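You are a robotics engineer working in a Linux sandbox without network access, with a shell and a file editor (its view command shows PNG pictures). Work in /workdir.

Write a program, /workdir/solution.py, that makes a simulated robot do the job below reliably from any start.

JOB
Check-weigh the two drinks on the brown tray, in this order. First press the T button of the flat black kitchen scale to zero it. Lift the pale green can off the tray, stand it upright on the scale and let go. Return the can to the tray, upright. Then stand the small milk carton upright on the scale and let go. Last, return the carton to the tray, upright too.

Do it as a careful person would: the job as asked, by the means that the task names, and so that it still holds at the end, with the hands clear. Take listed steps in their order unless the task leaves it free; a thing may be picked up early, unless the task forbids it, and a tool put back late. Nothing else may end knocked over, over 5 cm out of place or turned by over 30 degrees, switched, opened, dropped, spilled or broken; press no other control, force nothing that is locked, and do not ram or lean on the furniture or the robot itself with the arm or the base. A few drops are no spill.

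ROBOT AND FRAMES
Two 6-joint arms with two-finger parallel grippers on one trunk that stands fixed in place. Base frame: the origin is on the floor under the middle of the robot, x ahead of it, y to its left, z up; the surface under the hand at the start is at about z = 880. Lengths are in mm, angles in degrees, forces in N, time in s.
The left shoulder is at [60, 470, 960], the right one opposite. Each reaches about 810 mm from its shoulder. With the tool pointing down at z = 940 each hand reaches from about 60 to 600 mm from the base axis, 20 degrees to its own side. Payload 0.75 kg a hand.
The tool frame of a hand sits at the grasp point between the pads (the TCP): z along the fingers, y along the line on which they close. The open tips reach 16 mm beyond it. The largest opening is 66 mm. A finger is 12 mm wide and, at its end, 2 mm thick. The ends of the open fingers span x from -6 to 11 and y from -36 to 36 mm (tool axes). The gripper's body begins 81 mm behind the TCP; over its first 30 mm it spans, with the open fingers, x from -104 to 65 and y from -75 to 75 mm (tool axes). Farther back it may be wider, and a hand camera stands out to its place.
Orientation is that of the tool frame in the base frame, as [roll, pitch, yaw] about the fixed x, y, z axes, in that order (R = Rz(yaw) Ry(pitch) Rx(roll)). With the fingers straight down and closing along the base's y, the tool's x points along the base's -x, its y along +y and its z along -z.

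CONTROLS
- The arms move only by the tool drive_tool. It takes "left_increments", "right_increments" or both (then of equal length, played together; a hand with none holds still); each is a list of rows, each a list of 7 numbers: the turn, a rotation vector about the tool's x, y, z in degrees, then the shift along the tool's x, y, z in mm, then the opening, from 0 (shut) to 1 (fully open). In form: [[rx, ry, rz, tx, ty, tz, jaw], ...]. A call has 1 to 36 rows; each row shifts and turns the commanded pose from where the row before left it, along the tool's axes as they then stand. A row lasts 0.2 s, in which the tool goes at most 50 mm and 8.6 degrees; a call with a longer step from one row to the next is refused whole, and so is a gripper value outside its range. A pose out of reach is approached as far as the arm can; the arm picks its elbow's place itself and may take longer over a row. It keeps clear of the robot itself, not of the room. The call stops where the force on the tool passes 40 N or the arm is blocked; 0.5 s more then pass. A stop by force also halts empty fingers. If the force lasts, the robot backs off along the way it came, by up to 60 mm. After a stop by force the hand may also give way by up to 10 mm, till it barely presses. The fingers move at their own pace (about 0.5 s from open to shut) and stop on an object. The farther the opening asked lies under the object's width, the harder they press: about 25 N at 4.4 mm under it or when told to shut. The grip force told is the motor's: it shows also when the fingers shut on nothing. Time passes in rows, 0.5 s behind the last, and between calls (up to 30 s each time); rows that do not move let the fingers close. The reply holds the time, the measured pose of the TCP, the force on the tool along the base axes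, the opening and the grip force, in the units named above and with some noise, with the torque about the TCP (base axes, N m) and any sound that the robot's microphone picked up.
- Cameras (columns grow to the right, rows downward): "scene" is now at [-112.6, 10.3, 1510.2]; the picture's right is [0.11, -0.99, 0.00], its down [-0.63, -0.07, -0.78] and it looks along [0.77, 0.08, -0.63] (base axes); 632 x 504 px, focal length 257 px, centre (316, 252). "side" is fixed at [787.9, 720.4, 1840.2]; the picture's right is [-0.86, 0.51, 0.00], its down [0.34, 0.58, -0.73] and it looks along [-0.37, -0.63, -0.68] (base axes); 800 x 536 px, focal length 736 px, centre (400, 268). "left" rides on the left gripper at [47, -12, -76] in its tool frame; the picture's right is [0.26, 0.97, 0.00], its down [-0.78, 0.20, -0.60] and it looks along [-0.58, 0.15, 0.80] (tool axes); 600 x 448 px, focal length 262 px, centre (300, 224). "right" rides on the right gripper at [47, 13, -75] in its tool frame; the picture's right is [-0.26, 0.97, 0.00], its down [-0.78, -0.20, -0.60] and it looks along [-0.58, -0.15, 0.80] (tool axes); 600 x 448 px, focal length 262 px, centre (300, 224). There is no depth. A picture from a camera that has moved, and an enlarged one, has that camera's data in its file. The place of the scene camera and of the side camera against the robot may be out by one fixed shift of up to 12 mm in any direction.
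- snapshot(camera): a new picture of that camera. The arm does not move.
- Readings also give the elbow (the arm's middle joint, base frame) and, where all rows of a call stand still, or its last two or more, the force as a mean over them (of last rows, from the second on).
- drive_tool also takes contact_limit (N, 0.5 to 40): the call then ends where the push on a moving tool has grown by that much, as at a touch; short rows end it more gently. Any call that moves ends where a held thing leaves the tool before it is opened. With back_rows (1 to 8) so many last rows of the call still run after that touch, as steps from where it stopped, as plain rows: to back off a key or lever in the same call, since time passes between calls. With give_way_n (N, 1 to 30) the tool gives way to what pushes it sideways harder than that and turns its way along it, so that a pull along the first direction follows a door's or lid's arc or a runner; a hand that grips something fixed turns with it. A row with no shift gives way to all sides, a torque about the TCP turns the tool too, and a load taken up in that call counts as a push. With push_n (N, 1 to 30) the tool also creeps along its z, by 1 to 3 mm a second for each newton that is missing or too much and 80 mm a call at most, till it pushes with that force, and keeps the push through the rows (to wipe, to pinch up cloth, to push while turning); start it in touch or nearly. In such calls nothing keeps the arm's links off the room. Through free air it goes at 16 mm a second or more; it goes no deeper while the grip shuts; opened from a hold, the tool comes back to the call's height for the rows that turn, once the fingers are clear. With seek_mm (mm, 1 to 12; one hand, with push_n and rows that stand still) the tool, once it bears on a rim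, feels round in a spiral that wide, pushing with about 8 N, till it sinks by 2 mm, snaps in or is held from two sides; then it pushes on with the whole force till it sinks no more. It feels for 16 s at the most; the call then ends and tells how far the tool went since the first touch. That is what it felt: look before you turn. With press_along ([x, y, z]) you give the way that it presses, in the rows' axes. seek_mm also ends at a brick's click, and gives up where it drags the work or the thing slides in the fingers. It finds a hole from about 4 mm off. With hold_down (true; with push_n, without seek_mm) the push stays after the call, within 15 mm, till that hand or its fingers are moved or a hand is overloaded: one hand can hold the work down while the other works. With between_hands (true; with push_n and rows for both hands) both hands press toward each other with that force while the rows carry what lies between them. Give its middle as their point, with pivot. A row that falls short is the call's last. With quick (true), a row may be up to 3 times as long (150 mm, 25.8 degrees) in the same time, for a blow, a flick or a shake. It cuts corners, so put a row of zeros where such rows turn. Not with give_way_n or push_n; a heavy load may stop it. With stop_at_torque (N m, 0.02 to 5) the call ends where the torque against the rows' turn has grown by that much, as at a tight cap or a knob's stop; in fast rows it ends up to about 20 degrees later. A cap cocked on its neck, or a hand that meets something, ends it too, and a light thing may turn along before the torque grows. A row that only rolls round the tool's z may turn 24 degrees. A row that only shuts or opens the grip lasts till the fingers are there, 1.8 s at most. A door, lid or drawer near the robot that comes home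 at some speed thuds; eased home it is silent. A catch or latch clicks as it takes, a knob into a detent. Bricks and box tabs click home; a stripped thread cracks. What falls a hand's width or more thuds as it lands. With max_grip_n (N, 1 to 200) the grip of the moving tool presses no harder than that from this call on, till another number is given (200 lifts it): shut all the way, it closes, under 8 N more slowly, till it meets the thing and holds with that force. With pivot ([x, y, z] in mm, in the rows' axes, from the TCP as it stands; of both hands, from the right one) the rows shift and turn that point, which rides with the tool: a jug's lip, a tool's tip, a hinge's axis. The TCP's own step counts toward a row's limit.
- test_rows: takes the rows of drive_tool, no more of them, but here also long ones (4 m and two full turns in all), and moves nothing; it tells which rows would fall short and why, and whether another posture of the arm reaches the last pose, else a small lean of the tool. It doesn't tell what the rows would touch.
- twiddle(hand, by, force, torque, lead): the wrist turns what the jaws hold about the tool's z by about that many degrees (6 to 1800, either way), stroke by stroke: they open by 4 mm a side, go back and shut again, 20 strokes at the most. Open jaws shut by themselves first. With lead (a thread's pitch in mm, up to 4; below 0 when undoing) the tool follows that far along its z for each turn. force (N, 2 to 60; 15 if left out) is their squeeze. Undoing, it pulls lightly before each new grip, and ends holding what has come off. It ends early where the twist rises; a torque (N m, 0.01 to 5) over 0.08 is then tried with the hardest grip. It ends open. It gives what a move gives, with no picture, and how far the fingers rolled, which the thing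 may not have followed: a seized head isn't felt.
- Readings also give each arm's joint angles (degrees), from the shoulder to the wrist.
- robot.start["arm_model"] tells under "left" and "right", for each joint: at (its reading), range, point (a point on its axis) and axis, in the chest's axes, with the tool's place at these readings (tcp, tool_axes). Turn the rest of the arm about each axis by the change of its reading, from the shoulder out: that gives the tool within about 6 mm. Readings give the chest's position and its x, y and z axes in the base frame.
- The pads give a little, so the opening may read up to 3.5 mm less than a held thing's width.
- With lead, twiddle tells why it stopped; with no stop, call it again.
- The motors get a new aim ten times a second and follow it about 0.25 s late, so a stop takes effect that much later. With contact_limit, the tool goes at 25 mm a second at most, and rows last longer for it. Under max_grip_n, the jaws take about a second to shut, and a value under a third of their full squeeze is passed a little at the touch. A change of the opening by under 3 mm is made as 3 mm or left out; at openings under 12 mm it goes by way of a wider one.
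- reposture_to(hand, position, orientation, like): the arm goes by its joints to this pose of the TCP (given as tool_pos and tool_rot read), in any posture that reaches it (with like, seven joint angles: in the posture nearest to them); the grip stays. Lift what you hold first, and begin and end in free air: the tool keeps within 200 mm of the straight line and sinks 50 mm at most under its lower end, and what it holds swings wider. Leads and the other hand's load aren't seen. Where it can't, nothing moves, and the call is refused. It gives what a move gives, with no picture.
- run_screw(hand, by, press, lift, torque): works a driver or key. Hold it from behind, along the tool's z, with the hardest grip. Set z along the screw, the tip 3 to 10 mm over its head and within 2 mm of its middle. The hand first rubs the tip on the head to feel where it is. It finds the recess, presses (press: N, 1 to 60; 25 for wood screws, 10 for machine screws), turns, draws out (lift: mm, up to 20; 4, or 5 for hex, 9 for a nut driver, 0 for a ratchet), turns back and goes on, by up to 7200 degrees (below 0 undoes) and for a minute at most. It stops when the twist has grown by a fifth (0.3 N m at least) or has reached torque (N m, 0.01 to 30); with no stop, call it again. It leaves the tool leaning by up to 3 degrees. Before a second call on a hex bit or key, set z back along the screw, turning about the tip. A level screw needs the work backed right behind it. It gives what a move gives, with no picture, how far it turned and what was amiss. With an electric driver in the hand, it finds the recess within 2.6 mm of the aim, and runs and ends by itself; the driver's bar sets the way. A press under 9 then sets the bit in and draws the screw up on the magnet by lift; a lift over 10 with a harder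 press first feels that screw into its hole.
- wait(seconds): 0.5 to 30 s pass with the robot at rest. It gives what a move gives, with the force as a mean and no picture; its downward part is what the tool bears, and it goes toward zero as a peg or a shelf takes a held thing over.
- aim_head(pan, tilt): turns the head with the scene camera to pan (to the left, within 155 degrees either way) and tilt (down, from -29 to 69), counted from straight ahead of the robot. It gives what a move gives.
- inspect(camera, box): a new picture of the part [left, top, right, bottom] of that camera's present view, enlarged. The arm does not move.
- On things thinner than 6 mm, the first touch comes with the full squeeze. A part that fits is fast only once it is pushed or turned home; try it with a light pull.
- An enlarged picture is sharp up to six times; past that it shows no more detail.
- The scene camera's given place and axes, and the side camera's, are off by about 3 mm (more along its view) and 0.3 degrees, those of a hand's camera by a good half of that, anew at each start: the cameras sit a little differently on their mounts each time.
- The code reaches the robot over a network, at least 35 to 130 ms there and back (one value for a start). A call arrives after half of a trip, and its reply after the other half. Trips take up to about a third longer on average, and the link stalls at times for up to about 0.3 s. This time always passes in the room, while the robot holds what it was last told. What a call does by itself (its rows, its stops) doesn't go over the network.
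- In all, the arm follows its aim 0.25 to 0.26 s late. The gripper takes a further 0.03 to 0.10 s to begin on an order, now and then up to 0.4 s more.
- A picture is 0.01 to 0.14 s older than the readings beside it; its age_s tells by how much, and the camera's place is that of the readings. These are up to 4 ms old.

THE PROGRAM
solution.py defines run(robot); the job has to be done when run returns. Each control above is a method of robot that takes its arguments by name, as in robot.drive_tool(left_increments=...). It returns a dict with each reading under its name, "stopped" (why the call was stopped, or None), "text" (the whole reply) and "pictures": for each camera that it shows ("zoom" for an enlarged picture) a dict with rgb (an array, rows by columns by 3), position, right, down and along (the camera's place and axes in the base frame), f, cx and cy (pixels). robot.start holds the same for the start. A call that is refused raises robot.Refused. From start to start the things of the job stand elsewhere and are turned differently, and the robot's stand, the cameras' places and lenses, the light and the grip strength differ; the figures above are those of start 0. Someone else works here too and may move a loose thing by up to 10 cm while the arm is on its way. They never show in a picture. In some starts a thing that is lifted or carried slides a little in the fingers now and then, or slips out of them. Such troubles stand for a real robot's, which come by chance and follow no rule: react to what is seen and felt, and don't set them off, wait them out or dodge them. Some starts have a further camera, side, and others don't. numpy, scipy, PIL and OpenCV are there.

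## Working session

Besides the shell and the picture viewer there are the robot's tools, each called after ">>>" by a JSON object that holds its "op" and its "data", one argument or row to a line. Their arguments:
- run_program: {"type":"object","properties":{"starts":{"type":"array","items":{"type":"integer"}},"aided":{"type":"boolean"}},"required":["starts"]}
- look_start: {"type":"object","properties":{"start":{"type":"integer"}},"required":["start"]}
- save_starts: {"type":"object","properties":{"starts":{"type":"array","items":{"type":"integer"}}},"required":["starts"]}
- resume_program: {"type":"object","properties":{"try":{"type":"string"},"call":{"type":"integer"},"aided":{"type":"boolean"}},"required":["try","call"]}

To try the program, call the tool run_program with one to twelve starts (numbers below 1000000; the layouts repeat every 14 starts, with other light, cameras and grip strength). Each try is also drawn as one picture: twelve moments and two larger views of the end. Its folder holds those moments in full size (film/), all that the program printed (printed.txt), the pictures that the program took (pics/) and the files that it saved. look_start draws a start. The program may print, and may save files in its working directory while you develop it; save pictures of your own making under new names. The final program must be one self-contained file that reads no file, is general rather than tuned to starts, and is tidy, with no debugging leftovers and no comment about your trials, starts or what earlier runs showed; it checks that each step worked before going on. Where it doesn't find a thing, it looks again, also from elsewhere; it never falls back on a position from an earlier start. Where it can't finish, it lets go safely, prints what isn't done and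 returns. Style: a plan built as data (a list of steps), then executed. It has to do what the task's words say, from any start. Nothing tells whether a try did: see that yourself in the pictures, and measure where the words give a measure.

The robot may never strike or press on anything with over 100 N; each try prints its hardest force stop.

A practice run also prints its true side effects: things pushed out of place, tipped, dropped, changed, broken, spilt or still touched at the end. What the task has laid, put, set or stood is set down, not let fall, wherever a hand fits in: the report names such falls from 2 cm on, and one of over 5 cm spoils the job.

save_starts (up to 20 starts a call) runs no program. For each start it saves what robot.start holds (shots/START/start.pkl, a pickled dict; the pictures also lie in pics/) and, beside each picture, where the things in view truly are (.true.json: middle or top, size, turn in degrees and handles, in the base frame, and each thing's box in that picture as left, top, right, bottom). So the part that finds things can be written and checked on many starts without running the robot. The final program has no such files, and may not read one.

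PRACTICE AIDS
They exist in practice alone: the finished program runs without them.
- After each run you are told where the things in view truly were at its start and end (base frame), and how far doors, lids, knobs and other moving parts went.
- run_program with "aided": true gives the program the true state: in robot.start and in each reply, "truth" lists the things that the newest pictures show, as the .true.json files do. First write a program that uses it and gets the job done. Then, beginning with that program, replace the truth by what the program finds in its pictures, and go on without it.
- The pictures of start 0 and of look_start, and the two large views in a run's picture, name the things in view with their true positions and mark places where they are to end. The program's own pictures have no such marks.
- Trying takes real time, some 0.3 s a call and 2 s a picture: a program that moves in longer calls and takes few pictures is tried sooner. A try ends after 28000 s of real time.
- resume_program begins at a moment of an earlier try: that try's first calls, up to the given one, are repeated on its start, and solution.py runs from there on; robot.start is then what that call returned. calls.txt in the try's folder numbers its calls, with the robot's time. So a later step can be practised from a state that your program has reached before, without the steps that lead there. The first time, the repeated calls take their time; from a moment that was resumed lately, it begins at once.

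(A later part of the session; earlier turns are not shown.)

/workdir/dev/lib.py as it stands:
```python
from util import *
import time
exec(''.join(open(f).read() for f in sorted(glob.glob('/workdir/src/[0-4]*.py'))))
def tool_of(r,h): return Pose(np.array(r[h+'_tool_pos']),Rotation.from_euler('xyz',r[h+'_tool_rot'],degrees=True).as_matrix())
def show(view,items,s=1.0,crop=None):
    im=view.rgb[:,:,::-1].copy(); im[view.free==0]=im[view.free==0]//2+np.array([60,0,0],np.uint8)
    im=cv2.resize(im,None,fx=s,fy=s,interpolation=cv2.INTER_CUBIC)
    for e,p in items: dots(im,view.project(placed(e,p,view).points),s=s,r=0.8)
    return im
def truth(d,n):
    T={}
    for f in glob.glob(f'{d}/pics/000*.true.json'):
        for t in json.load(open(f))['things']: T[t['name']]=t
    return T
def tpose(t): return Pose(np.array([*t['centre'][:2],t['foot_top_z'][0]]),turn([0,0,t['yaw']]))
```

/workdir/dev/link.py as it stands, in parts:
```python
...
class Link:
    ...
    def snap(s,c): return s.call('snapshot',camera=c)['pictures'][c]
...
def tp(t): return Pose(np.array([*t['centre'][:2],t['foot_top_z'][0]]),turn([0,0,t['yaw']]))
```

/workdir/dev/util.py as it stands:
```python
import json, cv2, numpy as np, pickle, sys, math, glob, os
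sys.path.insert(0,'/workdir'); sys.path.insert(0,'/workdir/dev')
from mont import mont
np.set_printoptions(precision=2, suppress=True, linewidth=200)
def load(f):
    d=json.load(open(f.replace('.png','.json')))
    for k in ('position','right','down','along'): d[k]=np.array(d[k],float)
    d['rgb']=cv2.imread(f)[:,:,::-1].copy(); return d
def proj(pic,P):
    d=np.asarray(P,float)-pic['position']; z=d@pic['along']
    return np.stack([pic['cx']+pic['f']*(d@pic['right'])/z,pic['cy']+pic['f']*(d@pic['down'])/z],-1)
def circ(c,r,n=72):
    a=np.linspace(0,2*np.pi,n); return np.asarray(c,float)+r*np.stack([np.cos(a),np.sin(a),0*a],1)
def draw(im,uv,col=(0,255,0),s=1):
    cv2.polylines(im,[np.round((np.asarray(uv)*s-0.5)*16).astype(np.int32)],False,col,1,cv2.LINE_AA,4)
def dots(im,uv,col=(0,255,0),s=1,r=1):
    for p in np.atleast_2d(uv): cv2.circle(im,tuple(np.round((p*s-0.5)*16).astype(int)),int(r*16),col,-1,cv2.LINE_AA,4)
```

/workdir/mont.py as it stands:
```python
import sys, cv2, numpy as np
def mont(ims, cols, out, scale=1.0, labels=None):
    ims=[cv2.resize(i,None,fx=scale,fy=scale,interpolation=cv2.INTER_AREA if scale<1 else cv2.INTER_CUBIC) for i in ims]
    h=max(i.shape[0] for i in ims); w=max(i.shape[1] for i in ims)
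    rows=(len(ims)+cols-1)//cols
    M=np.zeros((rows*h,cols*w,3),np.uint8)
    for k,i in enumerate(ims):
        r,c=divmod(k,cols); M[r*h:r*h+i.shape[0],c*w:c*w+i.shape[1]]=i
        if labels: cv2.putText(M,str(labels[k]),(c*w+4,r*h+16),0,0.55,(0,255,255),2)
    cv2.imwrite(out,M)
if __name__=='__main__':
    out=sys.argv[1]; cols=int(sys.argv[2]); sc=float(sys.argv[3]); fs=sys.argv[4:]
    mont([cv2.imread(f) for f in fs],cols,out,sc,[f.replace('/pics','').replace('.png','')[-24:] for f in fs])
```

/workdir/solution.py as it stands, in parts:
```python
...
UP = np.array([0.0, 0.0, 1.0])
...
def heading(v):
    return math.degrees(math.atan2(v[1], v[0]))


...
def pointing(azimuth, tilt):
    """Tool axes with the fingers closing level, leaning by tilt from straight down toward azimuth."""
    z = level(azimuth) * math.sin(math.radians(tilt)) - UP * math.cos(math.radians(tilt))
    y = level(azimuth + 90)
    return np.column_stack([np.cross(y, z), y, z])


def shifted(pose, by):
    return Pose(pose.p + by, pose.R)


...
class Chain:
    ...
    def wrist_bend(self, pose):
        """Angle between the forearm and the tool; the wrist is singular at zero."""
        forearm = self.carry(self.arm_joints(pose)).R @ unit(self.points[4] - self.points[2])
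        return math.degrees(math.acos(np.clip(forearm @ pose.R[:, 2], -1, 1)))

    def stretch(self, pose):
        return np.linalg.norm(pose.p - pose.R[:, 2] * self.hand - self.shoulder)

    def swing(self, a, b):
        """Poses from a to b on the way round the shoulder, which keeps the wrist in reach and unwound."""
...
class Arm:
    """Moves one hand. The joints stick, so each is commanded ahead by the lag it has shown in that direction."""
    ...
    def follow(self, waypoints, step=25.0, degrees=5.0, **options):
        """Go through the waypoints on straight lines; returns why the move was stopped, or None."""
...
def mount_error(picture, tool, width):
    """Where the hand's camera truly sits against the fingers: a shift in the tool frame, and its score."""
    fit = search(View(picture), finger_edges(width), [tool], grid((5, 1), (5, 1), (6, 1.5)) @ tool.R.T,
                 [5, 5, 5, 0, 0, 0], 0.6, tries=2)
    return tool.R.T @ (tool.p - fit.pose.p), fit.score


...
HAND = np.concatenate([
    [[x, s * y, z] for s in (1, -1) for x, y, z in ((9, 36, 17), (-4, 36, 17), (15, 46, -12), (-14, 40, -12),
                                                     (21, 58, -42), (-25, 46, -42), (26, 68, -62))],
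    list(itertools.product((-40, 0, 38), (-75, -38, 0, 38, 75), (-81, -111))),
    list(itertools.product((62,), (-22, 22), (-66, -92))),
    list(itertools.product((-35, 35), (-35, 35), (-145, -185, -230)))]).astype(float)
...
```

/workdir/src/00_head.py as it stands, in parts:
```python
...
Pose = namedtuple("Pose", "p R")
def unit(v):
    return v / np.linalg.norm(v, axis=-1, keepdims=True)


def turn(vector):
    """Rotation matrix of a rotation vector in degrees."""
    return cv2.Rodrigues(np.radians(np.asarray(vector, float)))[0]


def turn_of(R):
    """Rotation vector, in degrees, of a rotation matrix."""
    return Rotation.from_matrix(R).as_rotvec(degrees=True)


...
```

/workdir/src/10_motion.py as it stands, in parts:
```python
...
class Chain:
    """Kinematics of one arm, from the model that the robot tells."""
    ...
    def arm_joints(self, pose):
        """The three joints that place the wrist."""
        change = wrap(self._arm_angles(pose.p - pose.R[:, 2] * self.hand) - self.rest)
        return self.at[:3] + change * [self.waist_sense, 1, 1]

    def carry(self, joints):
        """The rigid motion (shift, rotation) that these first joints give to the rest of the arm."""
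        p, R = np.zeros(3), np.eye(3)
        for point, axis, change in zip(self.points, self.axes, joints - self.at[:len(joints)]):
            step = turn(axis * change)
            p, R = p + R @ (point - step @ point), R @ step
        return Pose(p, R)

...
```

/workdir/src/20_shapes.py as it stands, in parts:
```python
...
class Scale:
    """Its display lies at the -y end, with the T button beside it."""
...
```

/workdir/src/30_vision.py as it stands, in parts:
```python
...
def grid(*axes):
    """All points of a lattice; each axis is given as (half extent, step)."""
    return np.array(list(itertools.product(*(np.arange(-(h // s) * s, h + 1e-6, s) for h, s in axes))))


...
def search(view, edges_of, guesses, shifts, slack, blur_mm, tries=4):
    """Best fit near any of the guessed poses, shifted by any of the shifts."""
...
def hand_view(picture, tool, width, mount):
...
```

>>> {"op": "run_program", "data": {
  "starts": [42,44,45,48,53],
  "aided": true
}}

```text
start 42: the program ran to its end; ended at 30 s after 24 calls; force stops 0; side effects: none; picture: runs/010_start42/film.png
truly, at the start (base frame, mm): kitchen scale tare button middle [358.0, -286.0, 899.0], slid to -0.0 (shut 0.0, open 2.0); empty soda can middle [480.0, 70.0, 945.0], turned -90.0 degrees; kitchen scale middle [375.0, -185.0, 889.0], turned -42.0 degrees; mess tray middle [480.0, 120.0, 890.0], turned 0.0 degrees; chocolate milk carton middle [480.0, 200.0, 933.0], turned -90.0 degrees
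truly, at the end (base frame, mm): kitchen scale tare button middle [358.0, -286.0, 899.0], slid to -0.0 (shut 0.0, open 2.0); empty soda can middle [480.0, 70.0, 945.0], turned -90.0 degrees; kitchen scale middle [375.0, -185.0, 889.0], turned -42.0 degrees; mess tray middle [480.0, 120.0, 890.0], turned 0.0 degrees; chocolate milk carton middle [480.0, 200.0, 933.0], turned -90.0 degrees; orange middle [366.0, -660.0, 921.0], turned -101.0 degrees; orange middle [440.0, -678.0, 919.0], turned -52.0 degrees; orange middle [354.0, -735.0, 918.0], turned -39.0 degrees
truly, parts that move: kitchen scale tare button slides from 0 (shut) to 2 (open) mm: -0 at the start, -0 to 2 on the way, -0 at the end; third island back left drawer slides from 0 (shut) to 260 (open) mm: 0 at the start, 0 to 0 on the way, 0 at the end
aim [ 1.   0.1 26.9]
10 [ 1.   0.2 15.8] [2.74, -0.07, 7.66] [358.0, -286.0, 899.0]
0 [1.5 0.5 5.4] [2.13, 0.91, 7.23] [358.0, -286.0, 899.0]
   !! heard: click
-8 [ 1.5  0.6 -1.9] [1.13, 2.01, 8.79] [358.0, -286.0, 898.0]
-16 [ 3.9  1.9 -2.7] [-4.09, -1.77, 19.48] [358.0, -286.0, 897.0]
Grip(hand='left', azimuth=np.float64(1.4210854715202004e-14), tilt=55)
[48.1, 6.8, 0.0, 109.2, -65.0, 41.9, 90.7]

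start 44: the program ran to its end; ended at 35 s after 24 calls; force stops 0; side effects: none; picture: runs/010_start44/film.png
truly, at the start (base frame, mm): kitchen scale tare button middle [543.0, -273.0, 899.0], slid to -0.0 (shut 0.0, open 2.0); empty soda can middle [480.0, 120.0, 945.0], turned -90.0 degrees; kitchen scale middle [477.0, -195.0, 889.0], turned 8.0 degrees; mess tray middle [480.0, 170.0, 890.0], turned 0.0 degrees; chocolate milk carton middle [480.0, 250.0, 933.0], turned -90.0 degrees; orange middle [354.0, -685.0, 918.0], turned -39.0 degrees; orange middle [356.0, -782.0, 920.0], turned -171.0 degrees; orange middle [366.0, -610.0, 921.0], turned -101.0 degrees; orange middle [451.0, -708.0, 919.0], turned 135.0 degrees; orange crate middle [440.0, -770.0, 935.0], turned -94.0 degrees; orange middle [335.0, -854.0, 919.0], turned 124.0 degrees; orange middle [453.0, -780.0, 920.0], turned 53.0 degrees; orange middle [440.0, -628.0, 919.0], turned -52.0 degrees; orange middle [440.0, -865.0, 920.0], turned -141.0 degrees; orange middle [340.0, -941.0, 921.0], turned -107.0 degrees; orange middle [542.0, -617.0, 921.0], turned 125.0 degrees
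truly, at the end (base frame, mm): kitchen scale tare button middle [543.0, -273.0, 899.0], slid to -0.0 (shut 0.0, open 2.0); empty soda can middle [480.0, 120.0, 945.0], turned -90.0 degrees; kitchen scale middle [477.0, -195.0, 889.0], turned 8.0 degrees; mess tray middle [480.0, 170.0, 890.0], turned 0.0 degrees; chocolate milk carton middle [480.0, 250.0, 933.0], turned -90.0 degrees; orange middle [366.0, -610.0, 921.0], turned -101.0 degrees; orange middle [440.0, -628.0, 919.0], turned -52.0 degrees; orange middle [354.0, -685.0, 918.0], turned -39.0 degrees
truly, parts that move: kitchen scale tare button slides from 0 (shut) to 2 (open) mm: -0 at the start, -0 to 2 on the way, -0 at the end; bread bin lid turns from 0 (shut) to 78 (open) degrees: -0 at the start, -0 to -0 on the way, -0 at the end; third island back left drawer slides from 0 (shut) to 260 (open) mm: 0 at the start, 0 to 0 on the way, 0 at the end
aim [ 1.6 -4.7 24.9]
10 [ 1.5 -4.1 11.2] [0.8, -0.23, 4.97] [543.0, -273.0, 899.0]
0 [ 2.3 -3.7  1.9] [2.85, 0.02, 5.9] [543.0, -273.0, 899.0]
-8 [ 2.7 -3.2 -5.1] [2.87, -0.14, 6.28] [543.0, -273.0, 898.0]
   !! heard: click
-16 [ 3.3 -2.9 -7.3] [0.47, -0.53, 13.83] [543.0, -273.0, 897.0]
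Grip(hand='left', azimuth=np.float64(7.105427357601002e-15), tilt=68)
[44.9, 1.7, 0.0, 124.0, -96.2, 40.6, 119.0]

start 45: the program ran to its end; ended at 34 s after 24 calls; force stops 0; side effects: none; picture: runs/010_start45/film.png
truly, at the start (base frame, mm): kitchen scale tare button middle [463.0, -124.0, 899.0], slid to -0.0 (shut 0.0, open 2.0); empty soda can middle [480.0, 20.0, 945.0], turned -90.0 degrees; kitchen scale middle [384.0, -189.0, 889.0], turned 97.0 degrees; mess tray middle [480.0, 70.0, 890.0], turned 0.0 degrees; chocolate milk carton middle [480.0, 150.0, 933.0], turned -90.0 degrees; orange middle [366.0, -710.0, 921.0], turned -101.0 degrees; orange middle [354.0, -785.0, 918.0], turned -39.0 degrees; orange middle [440.0, -728.0, 919.0], turned -52.0 degrees; orange middle [356.0, -882.0, 920.0], turned -171.0 degrees; orange middle [451.0, -808.0, 919.0], turned 135.0 degrees; orange crate middle [440.0, -870.0, 935.0], turned -94.0 degrees; orange middle [453.0, -880.0, 920.0], turned 53.0 degrees; orange middle [335.0, -954.0, 919.0], turned 124.0 degrees; orange middle [542.0, -717.0, 921.0], turned 125.0 degrees; orange middle [440.0, -965.0, 920.0], turned -141.0 degrees; orange middle [340.0, -1041.0, 921.0], turned -107.0 degrees
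truly, at the end (base frame, mm): kitchen scale tare button middle [463.0, -124.0, 899.0], slid to -0.0 (shut 0.0, open 2.0); empty soda can middle [480.0, 20.0, 945.0], turned -90.0 degrees; kitchen scale middle [384.0, -189.0, 889.0], turned 97.0 degrees; mess tray middle [480.0, 70.0, 890.0], turned 0.0 degrees; chocolate milk carton middle [480.0, 150.0, 933.0], turned -90.0 degrees; orange middle [366.0, -710.0, 921.0], turned -101.0 degrees
truly, parts that move: kitchen scale tare button slides from 0 (shut) to 2 (open) mm: -0 at the start, -0 to 2 on the way, -0 at the end; salad spinner crank turns from 0 (shut) to 360 (open) degrees: 0 at the start, 0 to 0 on the way, 0 at the end
aim [ 3.2 -3.2 25.5]
10 [ 2.9 -2.8  7.4] [1.17, -0.41, 5.24] [463.0, -124.0, 899.0]
   !! heard: click
0 [ 3.6 -2.3  0.3] [4.24, 2.31, 7.59] [463.0, -124.0, 898.0]
-8 [ 4.4 -1.4 -1.2] [2.51, 0.93, 14.34] [463.0, -124.0, 897.0]
-16 [ 6.1  0.  -1.5] [2.22, 1.09, 20.56] [463.0, -124.0, 897.0]
Grip(hand='left', azimuth=np.float64(-7.105427357601002e-15), tilt=55)
[52.9, 13.4, 0.0, 99.4, -62.4, 47.0, 90.1]

start 48: the program ran to its end; ended at 31 s after 24 calls; force stops 0; side effects: none; picture: runs/010_start48/film.png
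truly, at the start (base frame, mm): kitchen scale tare button middle [386.0, -205.0, 899.0], slid to -0.0 (shut 0.0, open 2.0); empty soda can middle [530.0, 120.0, 945.0], turned -90.0 degrees; kitchen scale middle [483.0, -172.0, 889.0], turned -104.0 degrees; mess tray middle [530.0, 170.0, 890.0], turned 0.0 degrees; chocolate milk carton middle [530.0, 250.0, 933.0], turned -90.0 degrees
truly, at the end (base frame, mm): kitchen scale tare button middle [387.0, -205.0, 899.0], slid to -0.0 (shut 0.0, open 2.0); empty soda can middle [530.0, 120.0, 945.0], turned -90.0 degrees; kitchen scale middle [483.0, -172.0, 889.0], turned -104.0 degrees; mess tray middle [530.0, 170.0, 890.0], turned 0.0 degrees; chocolate milk carton middle [530.0, 250.0, 933.0], turned -90.0 degrees; orange middle [416.0, -610.0, 921.0], turned -101.0 degrees; orange middle [404.0, -685.0, 918.0], turned -39.0 degrees
truly, parts that move: kitchen scale tare button slides from 0 (shut) to 2 (open) mm: -0 at the start, -0 to 2 on the way, -0 at the end; third island back left drawer slides from 0 (shut) to 260 (open) mm: 0 at the start, 0 to 0 on the way, 0 at the end
aim [-2.5  1.6 24.2]
10 [ 0.4  3.6 17.2] [-0.12, 1.88, 6.43] [386.0, -205.0, 899.0]
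0 [0.5 2.8 7.8] [0.18, 1.3, 6.6] [386.0, -205.0, 899.0]
-8 [ 0.2  2.7 -0.2] [0.24, 1.14, 6.82] [386.0, -205.0, 899.0]
   !! heard: click
-16 [ 0.9  3.6 -4.7] [-2.27, -1.31, 14.04] [387.0, -205.0, 897.0]
Grip(hand='left', azimuth=np.float64(-3.552713678800501e-15), tilt=68)
[39.1, 8.0, 0.0, 115.4, -97.4, 35.7, 116.5]

start 53: the program ran to its end; ended at 31 s after 24 calls; force stops 0; side effects: none; picture: runs/010_start53/film.png
truly, at the start (base frame, mm): kitchen scale tare button middle [393.0, -222.0, 899.0], slid to -0.0 (shut 0.0, open 2.0); empty soda can middle [480.0, 120.0, 945.0], turned -90.0 degrees; kitchen scale middle [459.0, -144.0, 889.0], turned -73.0 degrees; mess tray middle [480.0, 170.0, 890.0], turned 0.0 degrees; chocolate milk carton middle [480.0, 250.0, 933.0], turned -90.0 degrees
truly, at the end (base frame, mm): kitchen scale tare button middle [393.0, -222.0, 899.0], slid to -0.0 (shut 0.0, open 2.0); empty soda can middle [480.0, 120.0, 945.0], turned -90.0 degrees; kitchen scale middle [459.0, -144.0, 889.0], turned -73.0 degrees; mess tray middle [480.0, 170.0, 890.0], turned 0.0 degrees; chocolate milk carton middle [480.0, 250.0, 933.0], turned -90.0 degrees; orange middle [366.0, -609.0, 921.0], turned -101.0 degrees; orange middle [440.0, -628.0, 919.0], turned -52.0 degrees; orange middle [354.0, -685.0, 918.0], turned -39.0 degrees
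truly, parts that move: kitchen scale tare button slides from 0 (shut) to 2 (open) mm: -0 at the start, -0 to 2 on the way, -0 at the end; third island back left drawer slides from 0 (shut) to 260 (open) mm: 0 at the start, 0 to 0 on the way, 0 at the end
aim [-2.7  1.8 24.4]
10 [-0.1  1.  16.5] [1.24, 1.93, 6.77] [393.0, -222.0, 899.0]
0 [0.  0.9 6.9] [1.56, 1.88, 6.97] [393.0, -222.0, 899.0]
-8 [ 0.8  1.  -0.6] [1.3, 2.61, 6.8] [393.0, -222.0, 899.0]
   !! heard: click
-16 [ 2.4  2.  -3.5] [-0.86, 0.18, 13.69] [393.0, -222.0, 897.0]
Grip(hand='left', azimuth=np.float64(7.105427357601002e-15), tilt=55)
[41.9, 0.9, 0.0, 116.5, -66.7, 36.0, 89.3]
```

```bash
cd /workdir && ls runs/010_start42/pics | grep png | tr '\n' ' '; cat > dev/t12.py <<'E'
from lib import *
ims=[];ims2=[]
for s in (42,44,45,48,53):
    T,rec=pickle.load(open(f'runs/010_start{s}/state.pkl','rb'))
    for k,(what,pic,tool,w,mount,pose) in enumerate(rec):
        tool=Pose(*tool); pose=Pose(*pose); sh=Scale if what=='scale' else Carton
        v=hand_view(pic,tool,w,mount); t0=time.time()
        f=search(v,sh.edges,[pose],grid((21,3),(21,3),(15,3)),[20,20,20,4,4,6],1.5)
        pt=Scale.button if sh is Scale else np.array([0,0,51.])
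        print(s,what,'%.2f %.2f'%(f.score,f.seen),(f.pose.p+f.pose.R@pt-pose.p-pose.R@pt).round(1),turn_of(f.pose.R@pose.R.T).round(1),'%.1fs'%(time.time()-t0))
        if s in (42,44): ims.append(show(v,[(sh.edges,f.pose)],1))
mont(ims,4,'v/a.png',0.8,['']*len(ims))
m=pickle.load(open('shots/0/start.pkl','rb'))['arm_model']['left']; print(m['range'])
E
python3 dev/t12.py;  python3 mont.py v/b.png 3 1 runs/010_start{42,44,45}/pics/006_zoom.png $(ls runs/010_start42/pics/*zoom.png | tail -2) $(ls runs/010_start44/pics/*zoom.png | tail -1)
```

```text
000_left.png 000_right.png 000_scene.png 000_side.png 005_scene.png 006_zoom.png 008_right.png 010_right.png 013_right.png 019_right.png 020_zoom.png 025_left.png 028_left.png 029_zoom.png 42 scale 0.74 0.43 [ 8.4 -2.  -5.9] [-0.6 -2.1  1.6] 0.1s
42 scale 0.72 0.38 [ 3.6  1.2 -2.7] [-1.2 -1.7  1.7] 0.1s
42 scale 0.69 0.34 [ 1.7  2.4 -1.5] [-1.6 -1.4  2.2] 0.1s
42 scale 0.69 0.29 [ 0.6  3.7 -0.7] [-1.4 -1.6  2.7] 0.1s
42 carton 0.65 0.70 [  5.3 -10.9   4.4] [ 0.2 -0.9 -2. ] 0.1s
42 carton 0.64 0.60 [  1.5 -10.1   2.4] [ 0.6 -2.7 -2.1] 0.1s
44 scale 0.34 0.32 [22.6 26.6  3.4] [0.7 1.1 0.7] 0.1s
44 scale 0.45 0.30 [ 3. -8. -7.] [-1.5  0.8  2.6] 0.1s
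44 scale 0.74 0.37 [ 2.2 -4.1 -5.4] [-4.5  0.8  5.6] 0.1s
44 scale 0.73 0.24 [ 2.5 -1.2 -5.5] [-4.6  0.9  5.8] 0.1s
44 carton 0.55 0.36 [ 3.4  4.9 -5.8] [-0.5 -0.1  1.2] 0.1s
44 carton 0.54 0.49 [ 3.5  5.6 -2.9] [ 0.3 -2.4  1.8] 0.1s
45 scale 0.71 0.11 [  0.7  13.1 -11.6] [ 1.6  0.1 -4.5] 0.1s
45 scale 0.78 0.38 [-0.6  4.6 -1. ] [ 3.1  2.  -5. ] 0.1s
45 scale 0.79 0.45 [0.  2.2 0.6] [ 3.1  2.  -4.9] 0.1s
45 scale 0.30 0.38 [ 32.2  27.4 -17.3] [-2.1  4.7 -0.5] 0.1s
45 carton 0.65 0.71 [ 6.5 -2.5  0.2] [ 0.8  0.  -1.3] 0.1s
45 carton 0.65 0.57 [ 3.3 -2.3  0.5] [ 0.5 -1.2 -1.6] 0.1s
48 scale 0.61 0.72 [14.2 -7.5 -6.9] [-1.3  0.9  2. ] 0.1s
48 scale 0.70 0.63 [ 6.4  1.  -6. ] [-3.4 -4.5  2.4] 0.1s
48 scale 0.60 0.48 [ 4.8  6.5 -9.2] [ 1.3 -2.3  3.3] 0.1s
48 scale 0.53 0.26 [  7.7  14.8 -17.1] [ 0.3 -0.9  2.2] 0.1s
48 carton 0.47 0.36 [-17.2  14.1   1.3] [-2.6 -0.3  3.2] 0.1s
48 carton 0.58 0.61 [14.3 21.1 -3.4] [-2.8 -2.1  4.4] 0.1s
53 scale 0.72 0.49 [-1.1  4.  -1.8] [ 0.6  1.8 -2.1] 0.1s
53 scale 0.62 0.65 [ 0.8  2.5 -1.5] [ 0.9  1.6 -1.9] 0.1s
53 scale 0.63 0.57 [ 2.   2.1 -2.6] [ 1.6  0.4 -2.5] 0.1s
53 scale 0.53 0.32 [ 4.3  2.3 -1.7] [ 1.5  0.4 -1.4] 0.1s
53 carton 0.66 0.66 [ -0.8 -15.5   2.3] [ 0.6 -0.4 -3.3] 0.1s
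53 carton 0.61 0.50 [ -4.5 -11.7   1.3] [ 0.7 -1.2 -3.2] 0.1s
[[-175.0, 175.0], [-104.0, 70.0], [0.0, 0.0], [2.0, 178.0], [-175.0, 175.0], [-105.0, 126.0], [-175.0, 175.0]]
```

View /workdir/v/a.png

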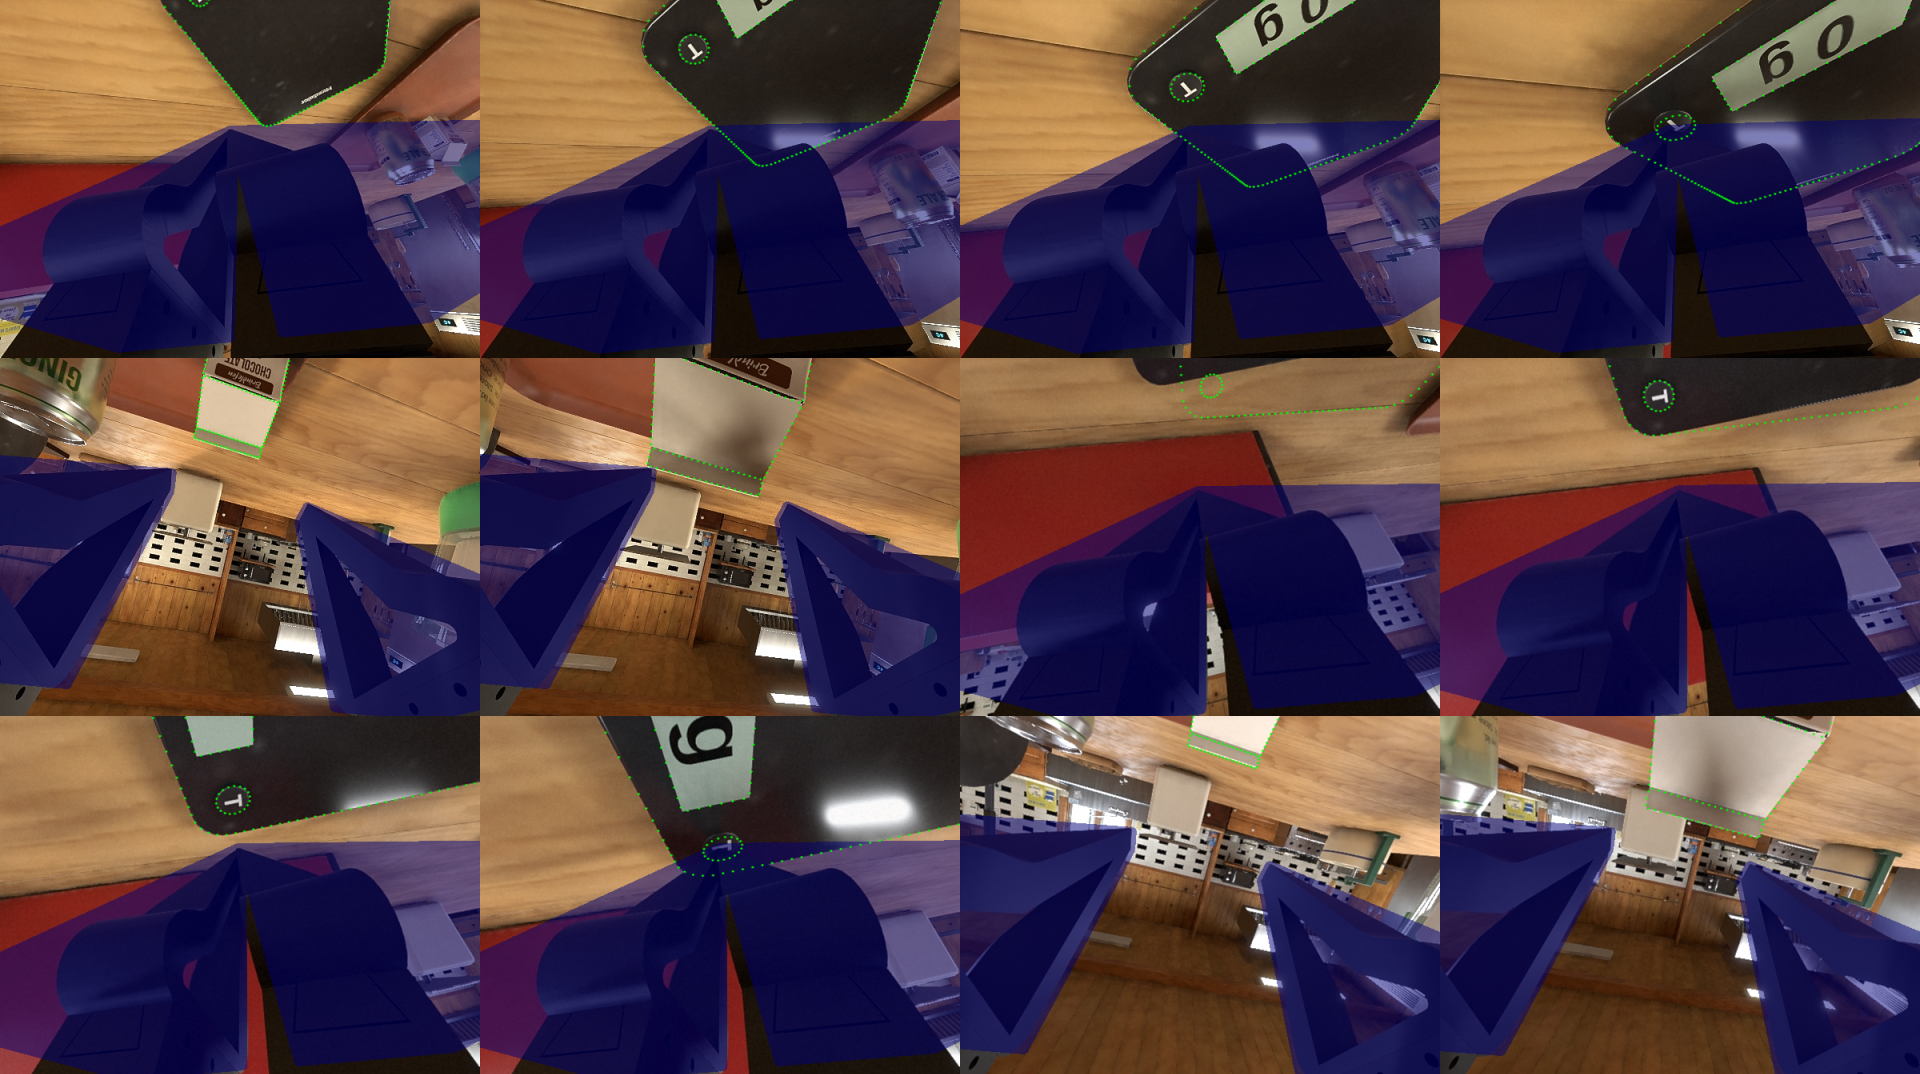

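View /workdir/v/b.png

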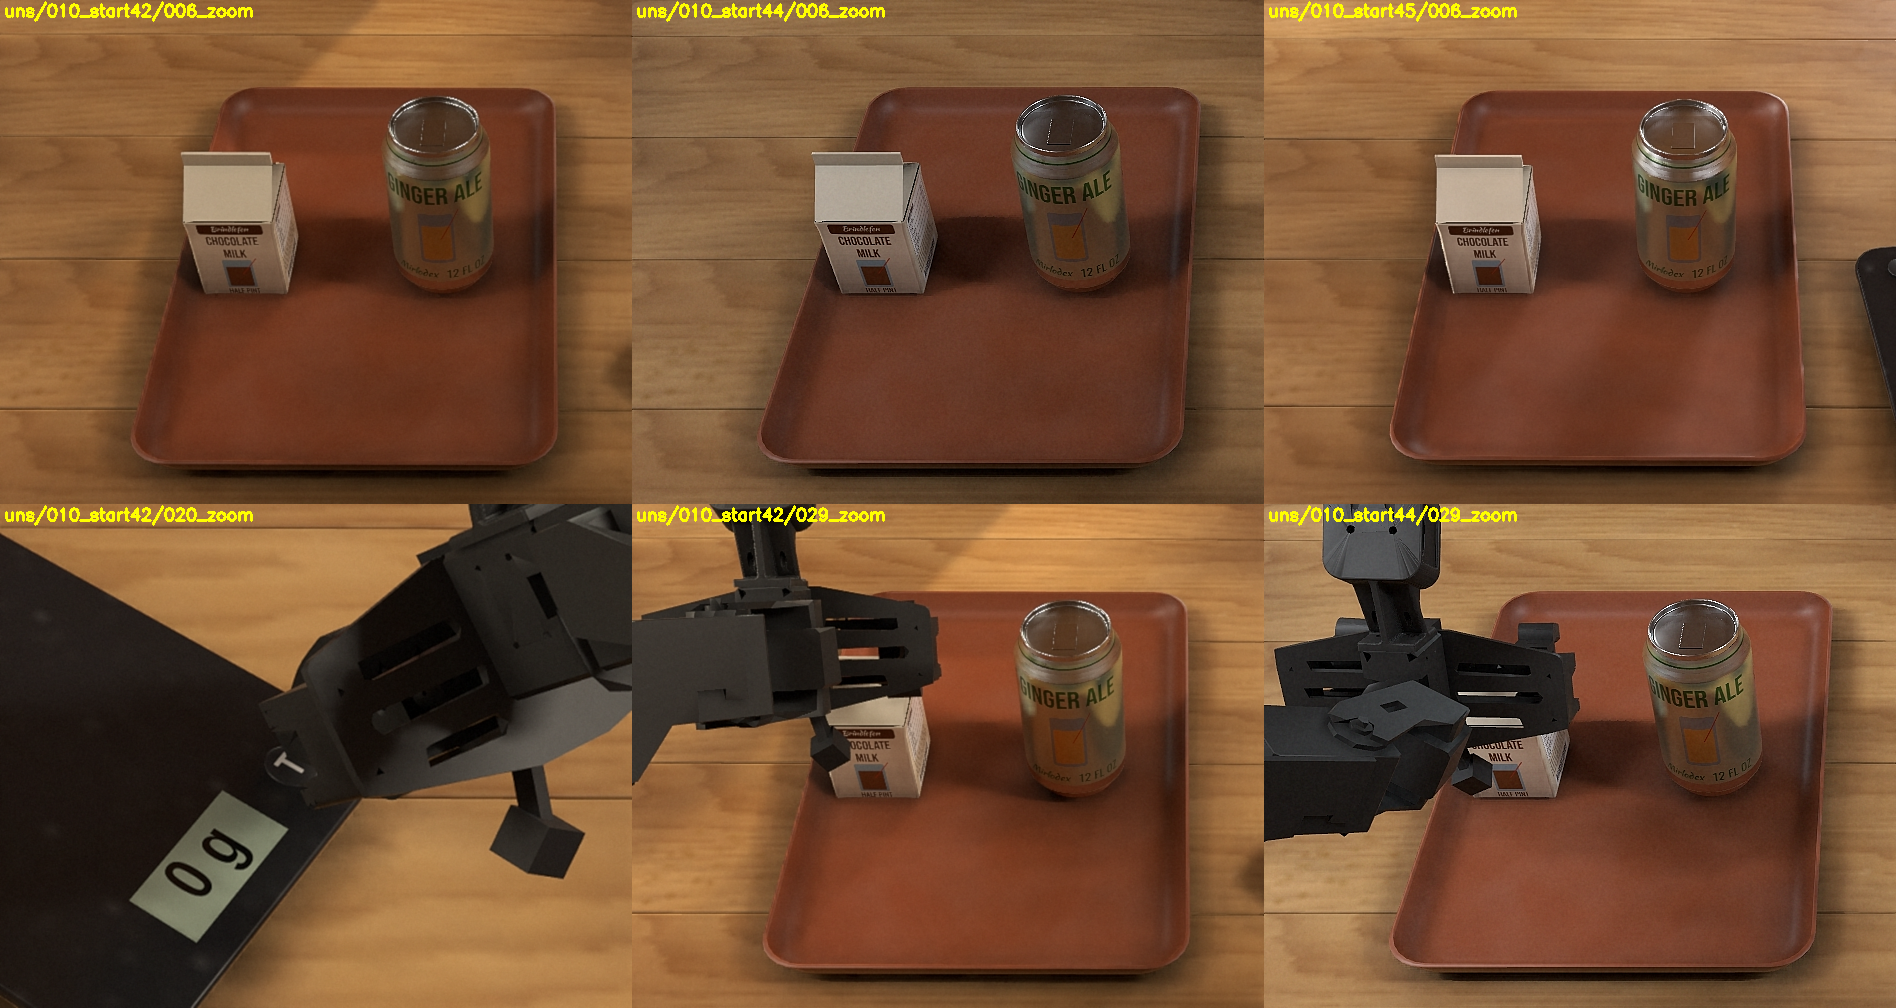

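```bash
cd /workdir && cat > dev/e9.py <<'E'
def run(robot):
    L=Link(robot); A=Arm(L,'left'); B=Arm(L,'right'); arms={'left':A,'right':B}
    mounts={h:mount_error(robot.start['pictures'][h],arms[h].pose,66)[0] for h in arms}
    def go(arm,p): return arm.follow(arm.chain.swing(arm.pose,p),step=40,degrees=7)
    def park(arm): s=1 if arm is A else -1; go(arm,Pose(np.array([210,s*370,1120.]),pointing(-s*25,0)))
    park(A); park(B); L.snap('scene'); rec=[]
    P={Can:tp(L.truth['empty soda can']),Carton:tp(L.truth['chocolate milk carton']),Scale:tp(L.truth['kitchen scale'])}
    P[Carton]=Pose(P[Carton].p,np.eye(3))
    for h,arm in arms.items():
        for sh in (Can,Carton,Scale):
            rad=heading(P[sh].p-arm.chain.shoulder)
            for off,tilt in ((-40,42),(-40,60),(0,50),(40,60),(40,42)):
                R=pointing(rad+off,tilt); d={Can:110,Carton:150,Scale:200}[sh]
                p=Pose(P[sh].p+(sh.height+8)*UP-d*R[:,2],R)
                p=shifted(p,max(0,1035-(HAND@R[2]).min()-p.p[2])*UP)
                if arm.chain.stretch(p)>590 or arm.chain.wrist_bend(p)<12: continue
                go(arm,p); rec.append((h,sh.name,L.snap(h),tuple(arm.pose),L.reading[h+'_joint angles'],mounts[h],tuple(P[sh])))
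        park(arm)
    pickle.dump((rec,{k:v for k,v in robot.start.items() if k!='pictures'}),open('state.pkl','wb'))
E
cat src/[0-4]*.py dev/link.py dev/e9.py > solution.py; python3 -c "import solution"
```

```text
(no output)
```

>>> {"op": "run_program", "data": {
  "starts": [45,48,53,42],
  "aided": true
}}

```text
start 45: the program ran to its end; ended at 99 s after 57 calls; force stops 0; side effects: none; picture: runs/011_start45/film.png
truly, at the start (base frame, mm): kitchen scale tare button middle [463.0, -124.0, 899.0], slid to -0.0 (shut 0.0, open 2.0); empty soda can middle [480.0, 20.0, 945.0], turned -90.0 degrees; kitchen scale middle [384.0, -189.0, 889.0], turned 97.0 degrees; mess tray middle [480.0, 70.0, 890.0], turned 0.0 degrees; chocolate milk carton middle [480.0, 150.0, 933.0], turned -90.0 degrees; orange middle [366.0, -710.0, 921.0], turned -101.0 degrees; orange middle [354.0, -785.0, 918.0], turned -39.0 degrees; orange middle [440.0, -728.0, 919.0], turned -52.0 degrees; orange middle [356.0, -882.0, 920.0], turned -171.0 degrees; orange middle [451.0, -808.0, 919.0], turned 135.0 degrees; orange crate middle [440.0, -870.0, 935.0], turned -94.0 degrees; orange middle [453.0, -880.0, 920.0], turned 53.0 degrees; orange middle [335.0, -954.0, 919.0], turned 124.0 degrees; orange middle [542.0, -717.0, 921.0], turned 125.0 degrees; orange middle [440.0, -965.0, 920.0], turned -141.0 degrees; orange middle [340.0, -1041.0, 921.0], turned -107.0 degrees
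truly, at the end (base frame, mm): kitchen scale tare button middle [463.0, -124.0, 899.0], slid to -0.0 (shut 0.0, open 2.0); empty soda can middle [480.0, 20.0, 945.0], turned -90.0 degrees; kitchen scale middle [384.0, -189.0, 889.0], turned 97.0 degrees; mess tray middle [480.0, 70.0, 890.0], turned 0.0 degrees; chocolate milk carton middle [480.0, 150.0, 933.0], turned -90.0 degrees; salad spinner crank middle [284.0, 700.0, 947.0], turned to 0.0 degrees (shut 0.0, open 360.0); orange middle [366.0, -710.0, 921.0], turned -101.0 degrees
truly, parts that move: kitchen scale tare button slides from 0 (shut) to 2 (open) mm: -0 at the start, -0 to -0 on the way, -0 at the end; salad spinner crank turns from 0 (shut) to 360 (open) degrees: 0 at the start, 0 to 0 on the way, 0 at the end; spinner basket turns from 0 (shut) to 360 (open) degrees: 0 at the start, 0 to 0 on the way, 0 at the end; salad spinner lid turns from 0 (shut) to 105 (open) degrees: -0 at the start, -0 to -0 on the way, -0 at the end

start 48: the program ran to its end; ended at 73 s after 43 calls; force stops 0; side effects: none; picture: runs/011_start48/film.png
truly, at the start (base frame, mm): kitchen scale tare button middle [386.0, -205.0, 899.0], slid to -0.0 (shut 0.0, open 2.0); empty soda can middle [530.0, 120.0, 945.0], turned -90.0 degrees; kitchen scale middle [483.0, -172.0, 889.0], turned -104.0 degrees; mess tray middle [530.0, 170.0, 890.0], turned 0.0 degrees; chocolate milk carton middle [530.0, 250.0, 933.0], turned -90.0 degrees
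truly, at the end (base frame, mm): kitchen scale tare button middle [386.0, -205.0, 899.0], slid to -0.0 (shut 0.0, open 2.0); empty soda can middle [530.0, 120.0, 945.0], turned -90.0 degrees; kitchen scale middle [483.0, -172.0, 889.0], turned -104.0 degrees; mess tray middle [530.0, 170.0, 890.0], turned 0.0 degrees; chocolate milk carton middle [530.0, 250.0, 933.0], turned -90.0 degrees; orange middle [416.0, -610.0, 921.0], turned -101.0 degrees; orange middle [404.0, -685.0, 918.0], turned -39.0 degrees
truly, parts that move: kitchen scale tare button slides from 0 (shut) to 2 (open) mm: -0 at the start, -0 to -0 on the way, -0 at the end; spinner basket turns from 0 (shut) to 360 (open) degrees: 0 at the start, 0 to 0 on the way, 0 at the end; third island back left drawer slides from 0 (shut) to 260 (open) mm: 0 at the start, 0 to 0 on the way, 0 at the end; bread bin lid turns from 0 (shut) to 78 (open) degrees: -0 at the start, -0 to -0 on the way, -0 at the end

start 53: the program ran to its end; ended at 81 s after 47 calls; force stops 0; side effects: none; picture: runs/011_start53/film.png
truly, at the start (base frame, mm): kitchen scale tare button middle [393.0, -222.0, 899.0], slid to -0.0 (shut 0.0, open 2.0); empty soda can middle [480.0, 120.0, 945.0], turned -90.0 degrees; kitchen scale middle [459.0, -144.0, 889.0], turned -73.0 degrees; mess tray middle [480.0, 170.0, 890.0], turned 0.0 degrees; chocolate milk carton middle [480.0, 250.0, 933.0], turned -90.0 degrees
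truly, at the end (base frame, mm): kitchen scale tare button middle [393.0, -222.0, 899.0], slid to -0.0 (shut 0.0, open 2.0); empty soda can middle [480.0, 120.0, 945.0], turned -90.0 degrees; kitchen scale middle [459.0, -144.0, 889.0], turned -73.0 degrees; mess tray middle [480.0, 170.0, 890.0], turned 0.0 degrees; chocolate milk carton middle [480.0, 250.0, 933.0], turned -90.0 degrees; orange middle [366.0, -609.0, 921.0], turned -101.0 degrees; orange middle [440.0, -628.0, 919.0], turned -52.0 degrees; orange middle [354.0, -685.0, 918.0], turned -39.0 degrees
truly, parts that move: kitchen scale tare button slides from 0 (shut) to 2 (open) mm: -0 at the start, -0 to -0 on the way, -0 at the end; spinner basket turns from 0 (shut) to 360 (open) degrees: 0 at the start, 0 to 0 on the way, 0 at the end; salad spinner lid turns from 0 (shut) to 105 (open) degrees: -0 at the start, -0 to -0 on the way, -0 at the end; bread bin lid turns from 0 (shut) to 78 (open) degrees: -0 at the start, -0 to -0 on the way, -0 at the end; third island back left drawer slides from 0 (shut) to 260 (open) mm: 0 at the start, 0 to 0 on the way, 0 at the end

start 42: the program ran to its end; ended at 83 s after 49 calls; force stops 0; side effects: none; picture: runs/011_start42/film.png
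truly, at the start (base frame, mm): kitchen scale tare button middle [358.0, -286.0, 899.0], slid to -0.0 (shut 0.0, open 2.0); empty soda can middle [480.0, 70.0, 945.0], turned -90.0 degrees; kitchen scale middle [375.0, -185.0, 889.0], turned -42.0 degrees; mess tray middle [480.0, 120.0, 890.0], turned 0.0 degrees; chocolate milk carton middle [480.0, 200.0, 933.0], turned -90.0 degrees
truly, at the end (base frame, mm): kitchen scale tare button middle [358.0, -286.0, 899.0], slid to -0.0 (shut 0.0, open 2.0); empty soda can middle [480.0, 70.0, 945.0], turned -90.0 degrees; kitchen scale middle [375.0, -185.0, 889.0], turned -42.0 degrees; mess tray middle [480.0, 120.0, 890.0], turned 0.0 degrees; chocolate milk carton middle [480.0, 200.0, 933.0], turned -90.0 degrees; orange middle [366.0, -660.0, 921.0], turned -101.0 degrees; salad spinner crank middle [284.0, 750.0, 947.0], turned to 0.0 degrees (shut 0.0, open 360.0); orange middle [440.0, -678.0, 919.0], turned -52.0 degrees; orange middle [354.0, -735.0, 918.0], turned -39.0 degrees
truly, parts that move: kitchen scale tare button slides from 0 (shut) to 2 (open) mm: -0 at the start, -0 to -0 on the way, -0 at the end; salad spinner crank turns from 0 (shut) to 360 (open) degrees: 0 at the start, 0 to 0 on the way, 0 at the end; spinner basket turns from 0 (shut) to 360 (open) degrees: 0 at the start, 0 to 0 on the way, 0 at the end; salad spinner lid turns from 0 (shut) to 105 (open) degrees: -0 at the start, -0 to -0 on the way, -0 at the end; third island back left drawer slides from 0 (shut) to 260 (open) mm: 0 at the start, 0 to 0 on the way, 0 at the end
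```

```bash
cd /workdir && cat > dev/t13.py <<'E'
from lib import *
SH={s.name:s for s in (Can,Carton,Scale)}; PT={Can:[0,0,110],Carton:[0,0,75],Scale:[0,0,18]}
out={}
for s in (45,48,53,42):
    rec,start=pickle.load(open(f'runs/011_start{s}/state.pkl','rb')); out[s]=[]
    for h,name,pic,tool,q,mount,pose in rec:
        tool=Pose(*tool); pose=Pose(*pose); sh=SH[name]
        v=hand_view(pic,tool,66,mount)
        gs=[Pose(pose.p,turn([0,0,a])@pose.R) for a in ((-5,0,5) if sh.symmetry else (0,))]
        f=search(v,sh.edges,gs,grid((40,4),(40,4),(20,4)),[20,20,20,4,4,6 if sh.symmetry else 0],2.0,tries=6)
        pt=np.array(PT[sh]); e=f.pose.p+f.pose.R@pt-pose.p-pose.R@pt; r=turn_of(f.pose.R@pose.R.T)
        out[s].append((h,name,tuple(tool),q,pose.p+pose.R@pt,e,r,f.score,f.seen,mount))
        if s==48: print(s,h,name,'%.2f %.2f'%(f.score,f.seen),e.round(0),r.round(1),np.round(q))
    out[s]=(out[s],start)
pickle.dump(out,open('v/err.pkl','wb'))
E
python3 dev/t13.py
```

```text
48 left can 0.55 0.84 [-2. -2.  5.] [-1.4  4.2 -0. ] [ 19.  18.   0.  70.  37.  71. -63.]
48 left can 0.51 0.82 [ 4. -1. 13.] [-3.3  2.7  0. ] [ 12.  14.   0.  90.  63.  62. -90.]
48 left can 0.58 0.75 [  3.   8. -13.] [-1.4  5.1  0. ] [ 37.  -2.   0. 101.   1.  31.  -1.]
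48 left can 0.48 0.76 [  5.  24. -12.] [-1.   0.5 -0. ] [ 61.  13.   0.  91. -63.  61.  90.]
48 left can 0.58 0.81 [  1.  15. -17.] [-1.4  4.5  0. ] [ 54.  18.   0.  69. -36.  71.  62.]
48 left carton 0.60 0.89 [ -0. -13.   4.] [-3.7  2.7  0.6] [  0.   2.   0.  89.  40.  72. -72.]
48 left carton 0.59 0.84 [  9. -11.  15.] [-4.   2.8  0.8] [  -9.    0.    0.  108.   65.   68. -100.]
48 left carton 0.54 0.70 [ -4.   5. -14.] [-4.1  1.7  1.5] [ 25. -20.   0. 119.   1.  30.  -1.]
48 left carton 0.58 0.73 [  5.  29. -18.] [-1.1  1.6  5.2] [ 59.   0.   0. 108. -64.  67.  99.]
48 left carton 0.55 0.82 [ -3.  16. -20.] [-1.1  2.8  4.5] [ 50.   2.   0.  90. -39.  71.  71.]
48 left scale 0.73 0.68 [-6. -2. 12.] [-1.   3.8  0.4] [ 33.  45.   0.  41.  56.  70. -72.]
48 left scale 0.71 0.46 [  0.  12. -17.] [0.5 3.8 4. ] [57. 22.  0. 75. -0. 33.  0.]
48 left scale 0.76 0.37 [  6.  25. -26.] [-0.5  2.1  3.6] [ 81.  44.   0.  42. -56.  70.  73.]
48 right can 0.54 0.79 [ 2.  6. -4.] [-3.1 -3.5  0. ] [52. 35.  0. 47. -0. 48.  0.]
48 right scale 0.70 0.75 [20. 12. 20.] [-0.7 -4.7  2.3] [ 64.   0.   0. 101. -42.  68.  81.]
48 right scale 0.52 0.44 [-2. 33. 26.] [-0.1 -4.8  4. ] [ 77.  -1.   0. 111. -64.  73. 104.]
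48 right scale 0.61 0.59 [15.  3. -6.] [-2.9 -1.6  3.6] [ 36. -26.   0. 131.   0.  25.   0.]
48 right scale 0.56 0.34 [-38.  21. -22.] [ 0.  -2.   6.7] [  -7.   -1.    0.  113.   64.   73. -105.]
48 right scale 0.53 0.47 [-17. -36. -21.] [-0.2  1.3  4.5] [  6.   0.   0. 101.  43.  68. -82.]
```

```bash
cd /workdir && cat > dev/t14.py <<'E'
from lib import *
out=pickle.load(open('v/err.pkl','rb'))
def axes(ch,pose):
    q=ch.arm_joints(pose); A=[];P=[]
    for j in range(4):
        c=ch.carry(q[:j]); A.append(c.R@ch.axes[j]); P.append(c.p+c.R@ch.points[j])
    w=pose.p-pose.R[:,2]*ch.hand
    fore=ch.carry(q).R@unit(ch.points[4]-ch.points[2])
    A+= [unit(np.cross(fore,pose.R[:,2])),pose.R[:,2]]; P+=[w,w]
    return np.array(A),np.array(P)
def H(ch,pose,pt):
    A,P=axes(ch,pose)
    return np.vstack([np.cross(np.radians(A),pt-P).T,A.T])
for s,(rows,start) in out.items():
  for h in ('left','right'):
    ch=Chain(start,h); R=[r for r in rows if r[0]==h and r[7]>0.5 and (r[1]!='scale' or r[7]>0.58)]
    Hs=[H(ch,Pose(*r[2]),r[4]) for r in R]; ys=[np.r_[r[5],r[6]] for r in R]
    Ws=[np.array([1/3,1/3,1/3,1/1.2,1/1.2,0 if r[1]=='can' else 1/1.2]) for r in R]
    sig=np.array([.5,.5,.7,2,3,2.])
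    def fit(idx):
        M=np.diag(sig**-2.); b=np.zeros(6)
        for i in idx: X=Hs[i]*Ws[i][:,None]; M+=X.T@X; b+=X.T@(ys[i]*Ws[i])
        return np.linalg.solve(M,b)
    d=fit(range(len(R))); res=np.array([y-X@d for X,y in zip(Hs,ys)])
    one=np.array([np.linalg.norm((ys[j]-Hs[j]@fit([i]))[:2]) for i in range(len(R)) for j in range(len(R)) if i!=j])
    onez=np.array([abs((ys[j]-Hs[j]@fit([i]))[2]) for i in range(len(R)) for j in range(len(R)) if i!=j])
    print(s,h,len(R),'d',d.round(1),'raw',np.sqrt((np.array(ys)**2).mean(0)).round(1),'res',np.sqrt((res**2).mean(0))[:5].round(1),'from one: xy %.0f/%.0f z %.0f/%.0f'%(one.mean(),one.max(),onez.mean(),onez.max()))
E
python3 dev/t14.py
```

```text
45 left 12 d [ 0.3  0.6 -0.5 -1.   0.   0.4] raw [4.3 3.5 5.5 1.  1.  0.6] res [2.6 3.2 2.5 0.5 0.9] from one: xy 6/16 z 4/11
45 right 10 d [-0.4 -0.   0.1  1.4 -0.6  4.4] raw [3.2 5.  5.9 3.4 2.6 3.1] res [2.2 2.1 1.3 0.4 0.5] from one: xy 4/9 z 2/5
48 left 12 d [-1.7  1.1 -1.1  3.2  2.5 -1. ] raw [ 4.4 14.5 15.4  2.4  3.3  2.6] res [4.3 4.4 2.3 0.7 1.1] from one: xy 13/40 z 10/25
48 right 3 d [ 1.3  0.8 -0.2 -4.8 -1.2  0.6] raw [14.2  8.1 12.1  2.5  3.5  2.5] res [4.9 2.6 4.6 0.7 0.8] from one: xy 12/17 z 15/23
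53 left 13 d [ 0.9 -0.1  0.3 -1.3 -2.2  1.2] raw [ 5.7 11.6  8.1  1.5  2.2  1.9] res [2.3 2.5 3.  0.9 0.8] from one: xy 6/15 z 5/17
53 right 6 d [-0.2  0.4 -0.4  0.6  0.6  2.5] raw [2.5 5.6 3.8 1.7 1.8 2. ] res [2.9 3.7 1.5 0.6 0.5] from one: xy 7/13 z 2/5
42 left 12 d [ 1.1  0.6 -0.1 -2.9 -0.6 -1.2] raw [ 5.4  7.6 13.2  1.9  1.3  0.6] res [2.  2.7 2.2 0.4 0.8] from one: xy 8/23 z 9/20
42 right 9 d [ 0.8  0.4 -0.  -2.  -0.8 -0.5] raw [4.8 7.6 8.6 1.4 1.9 1.3] res [2.1 3.2 1.4 0.5 0.5] from one: xy 7/16 z 5/12
```

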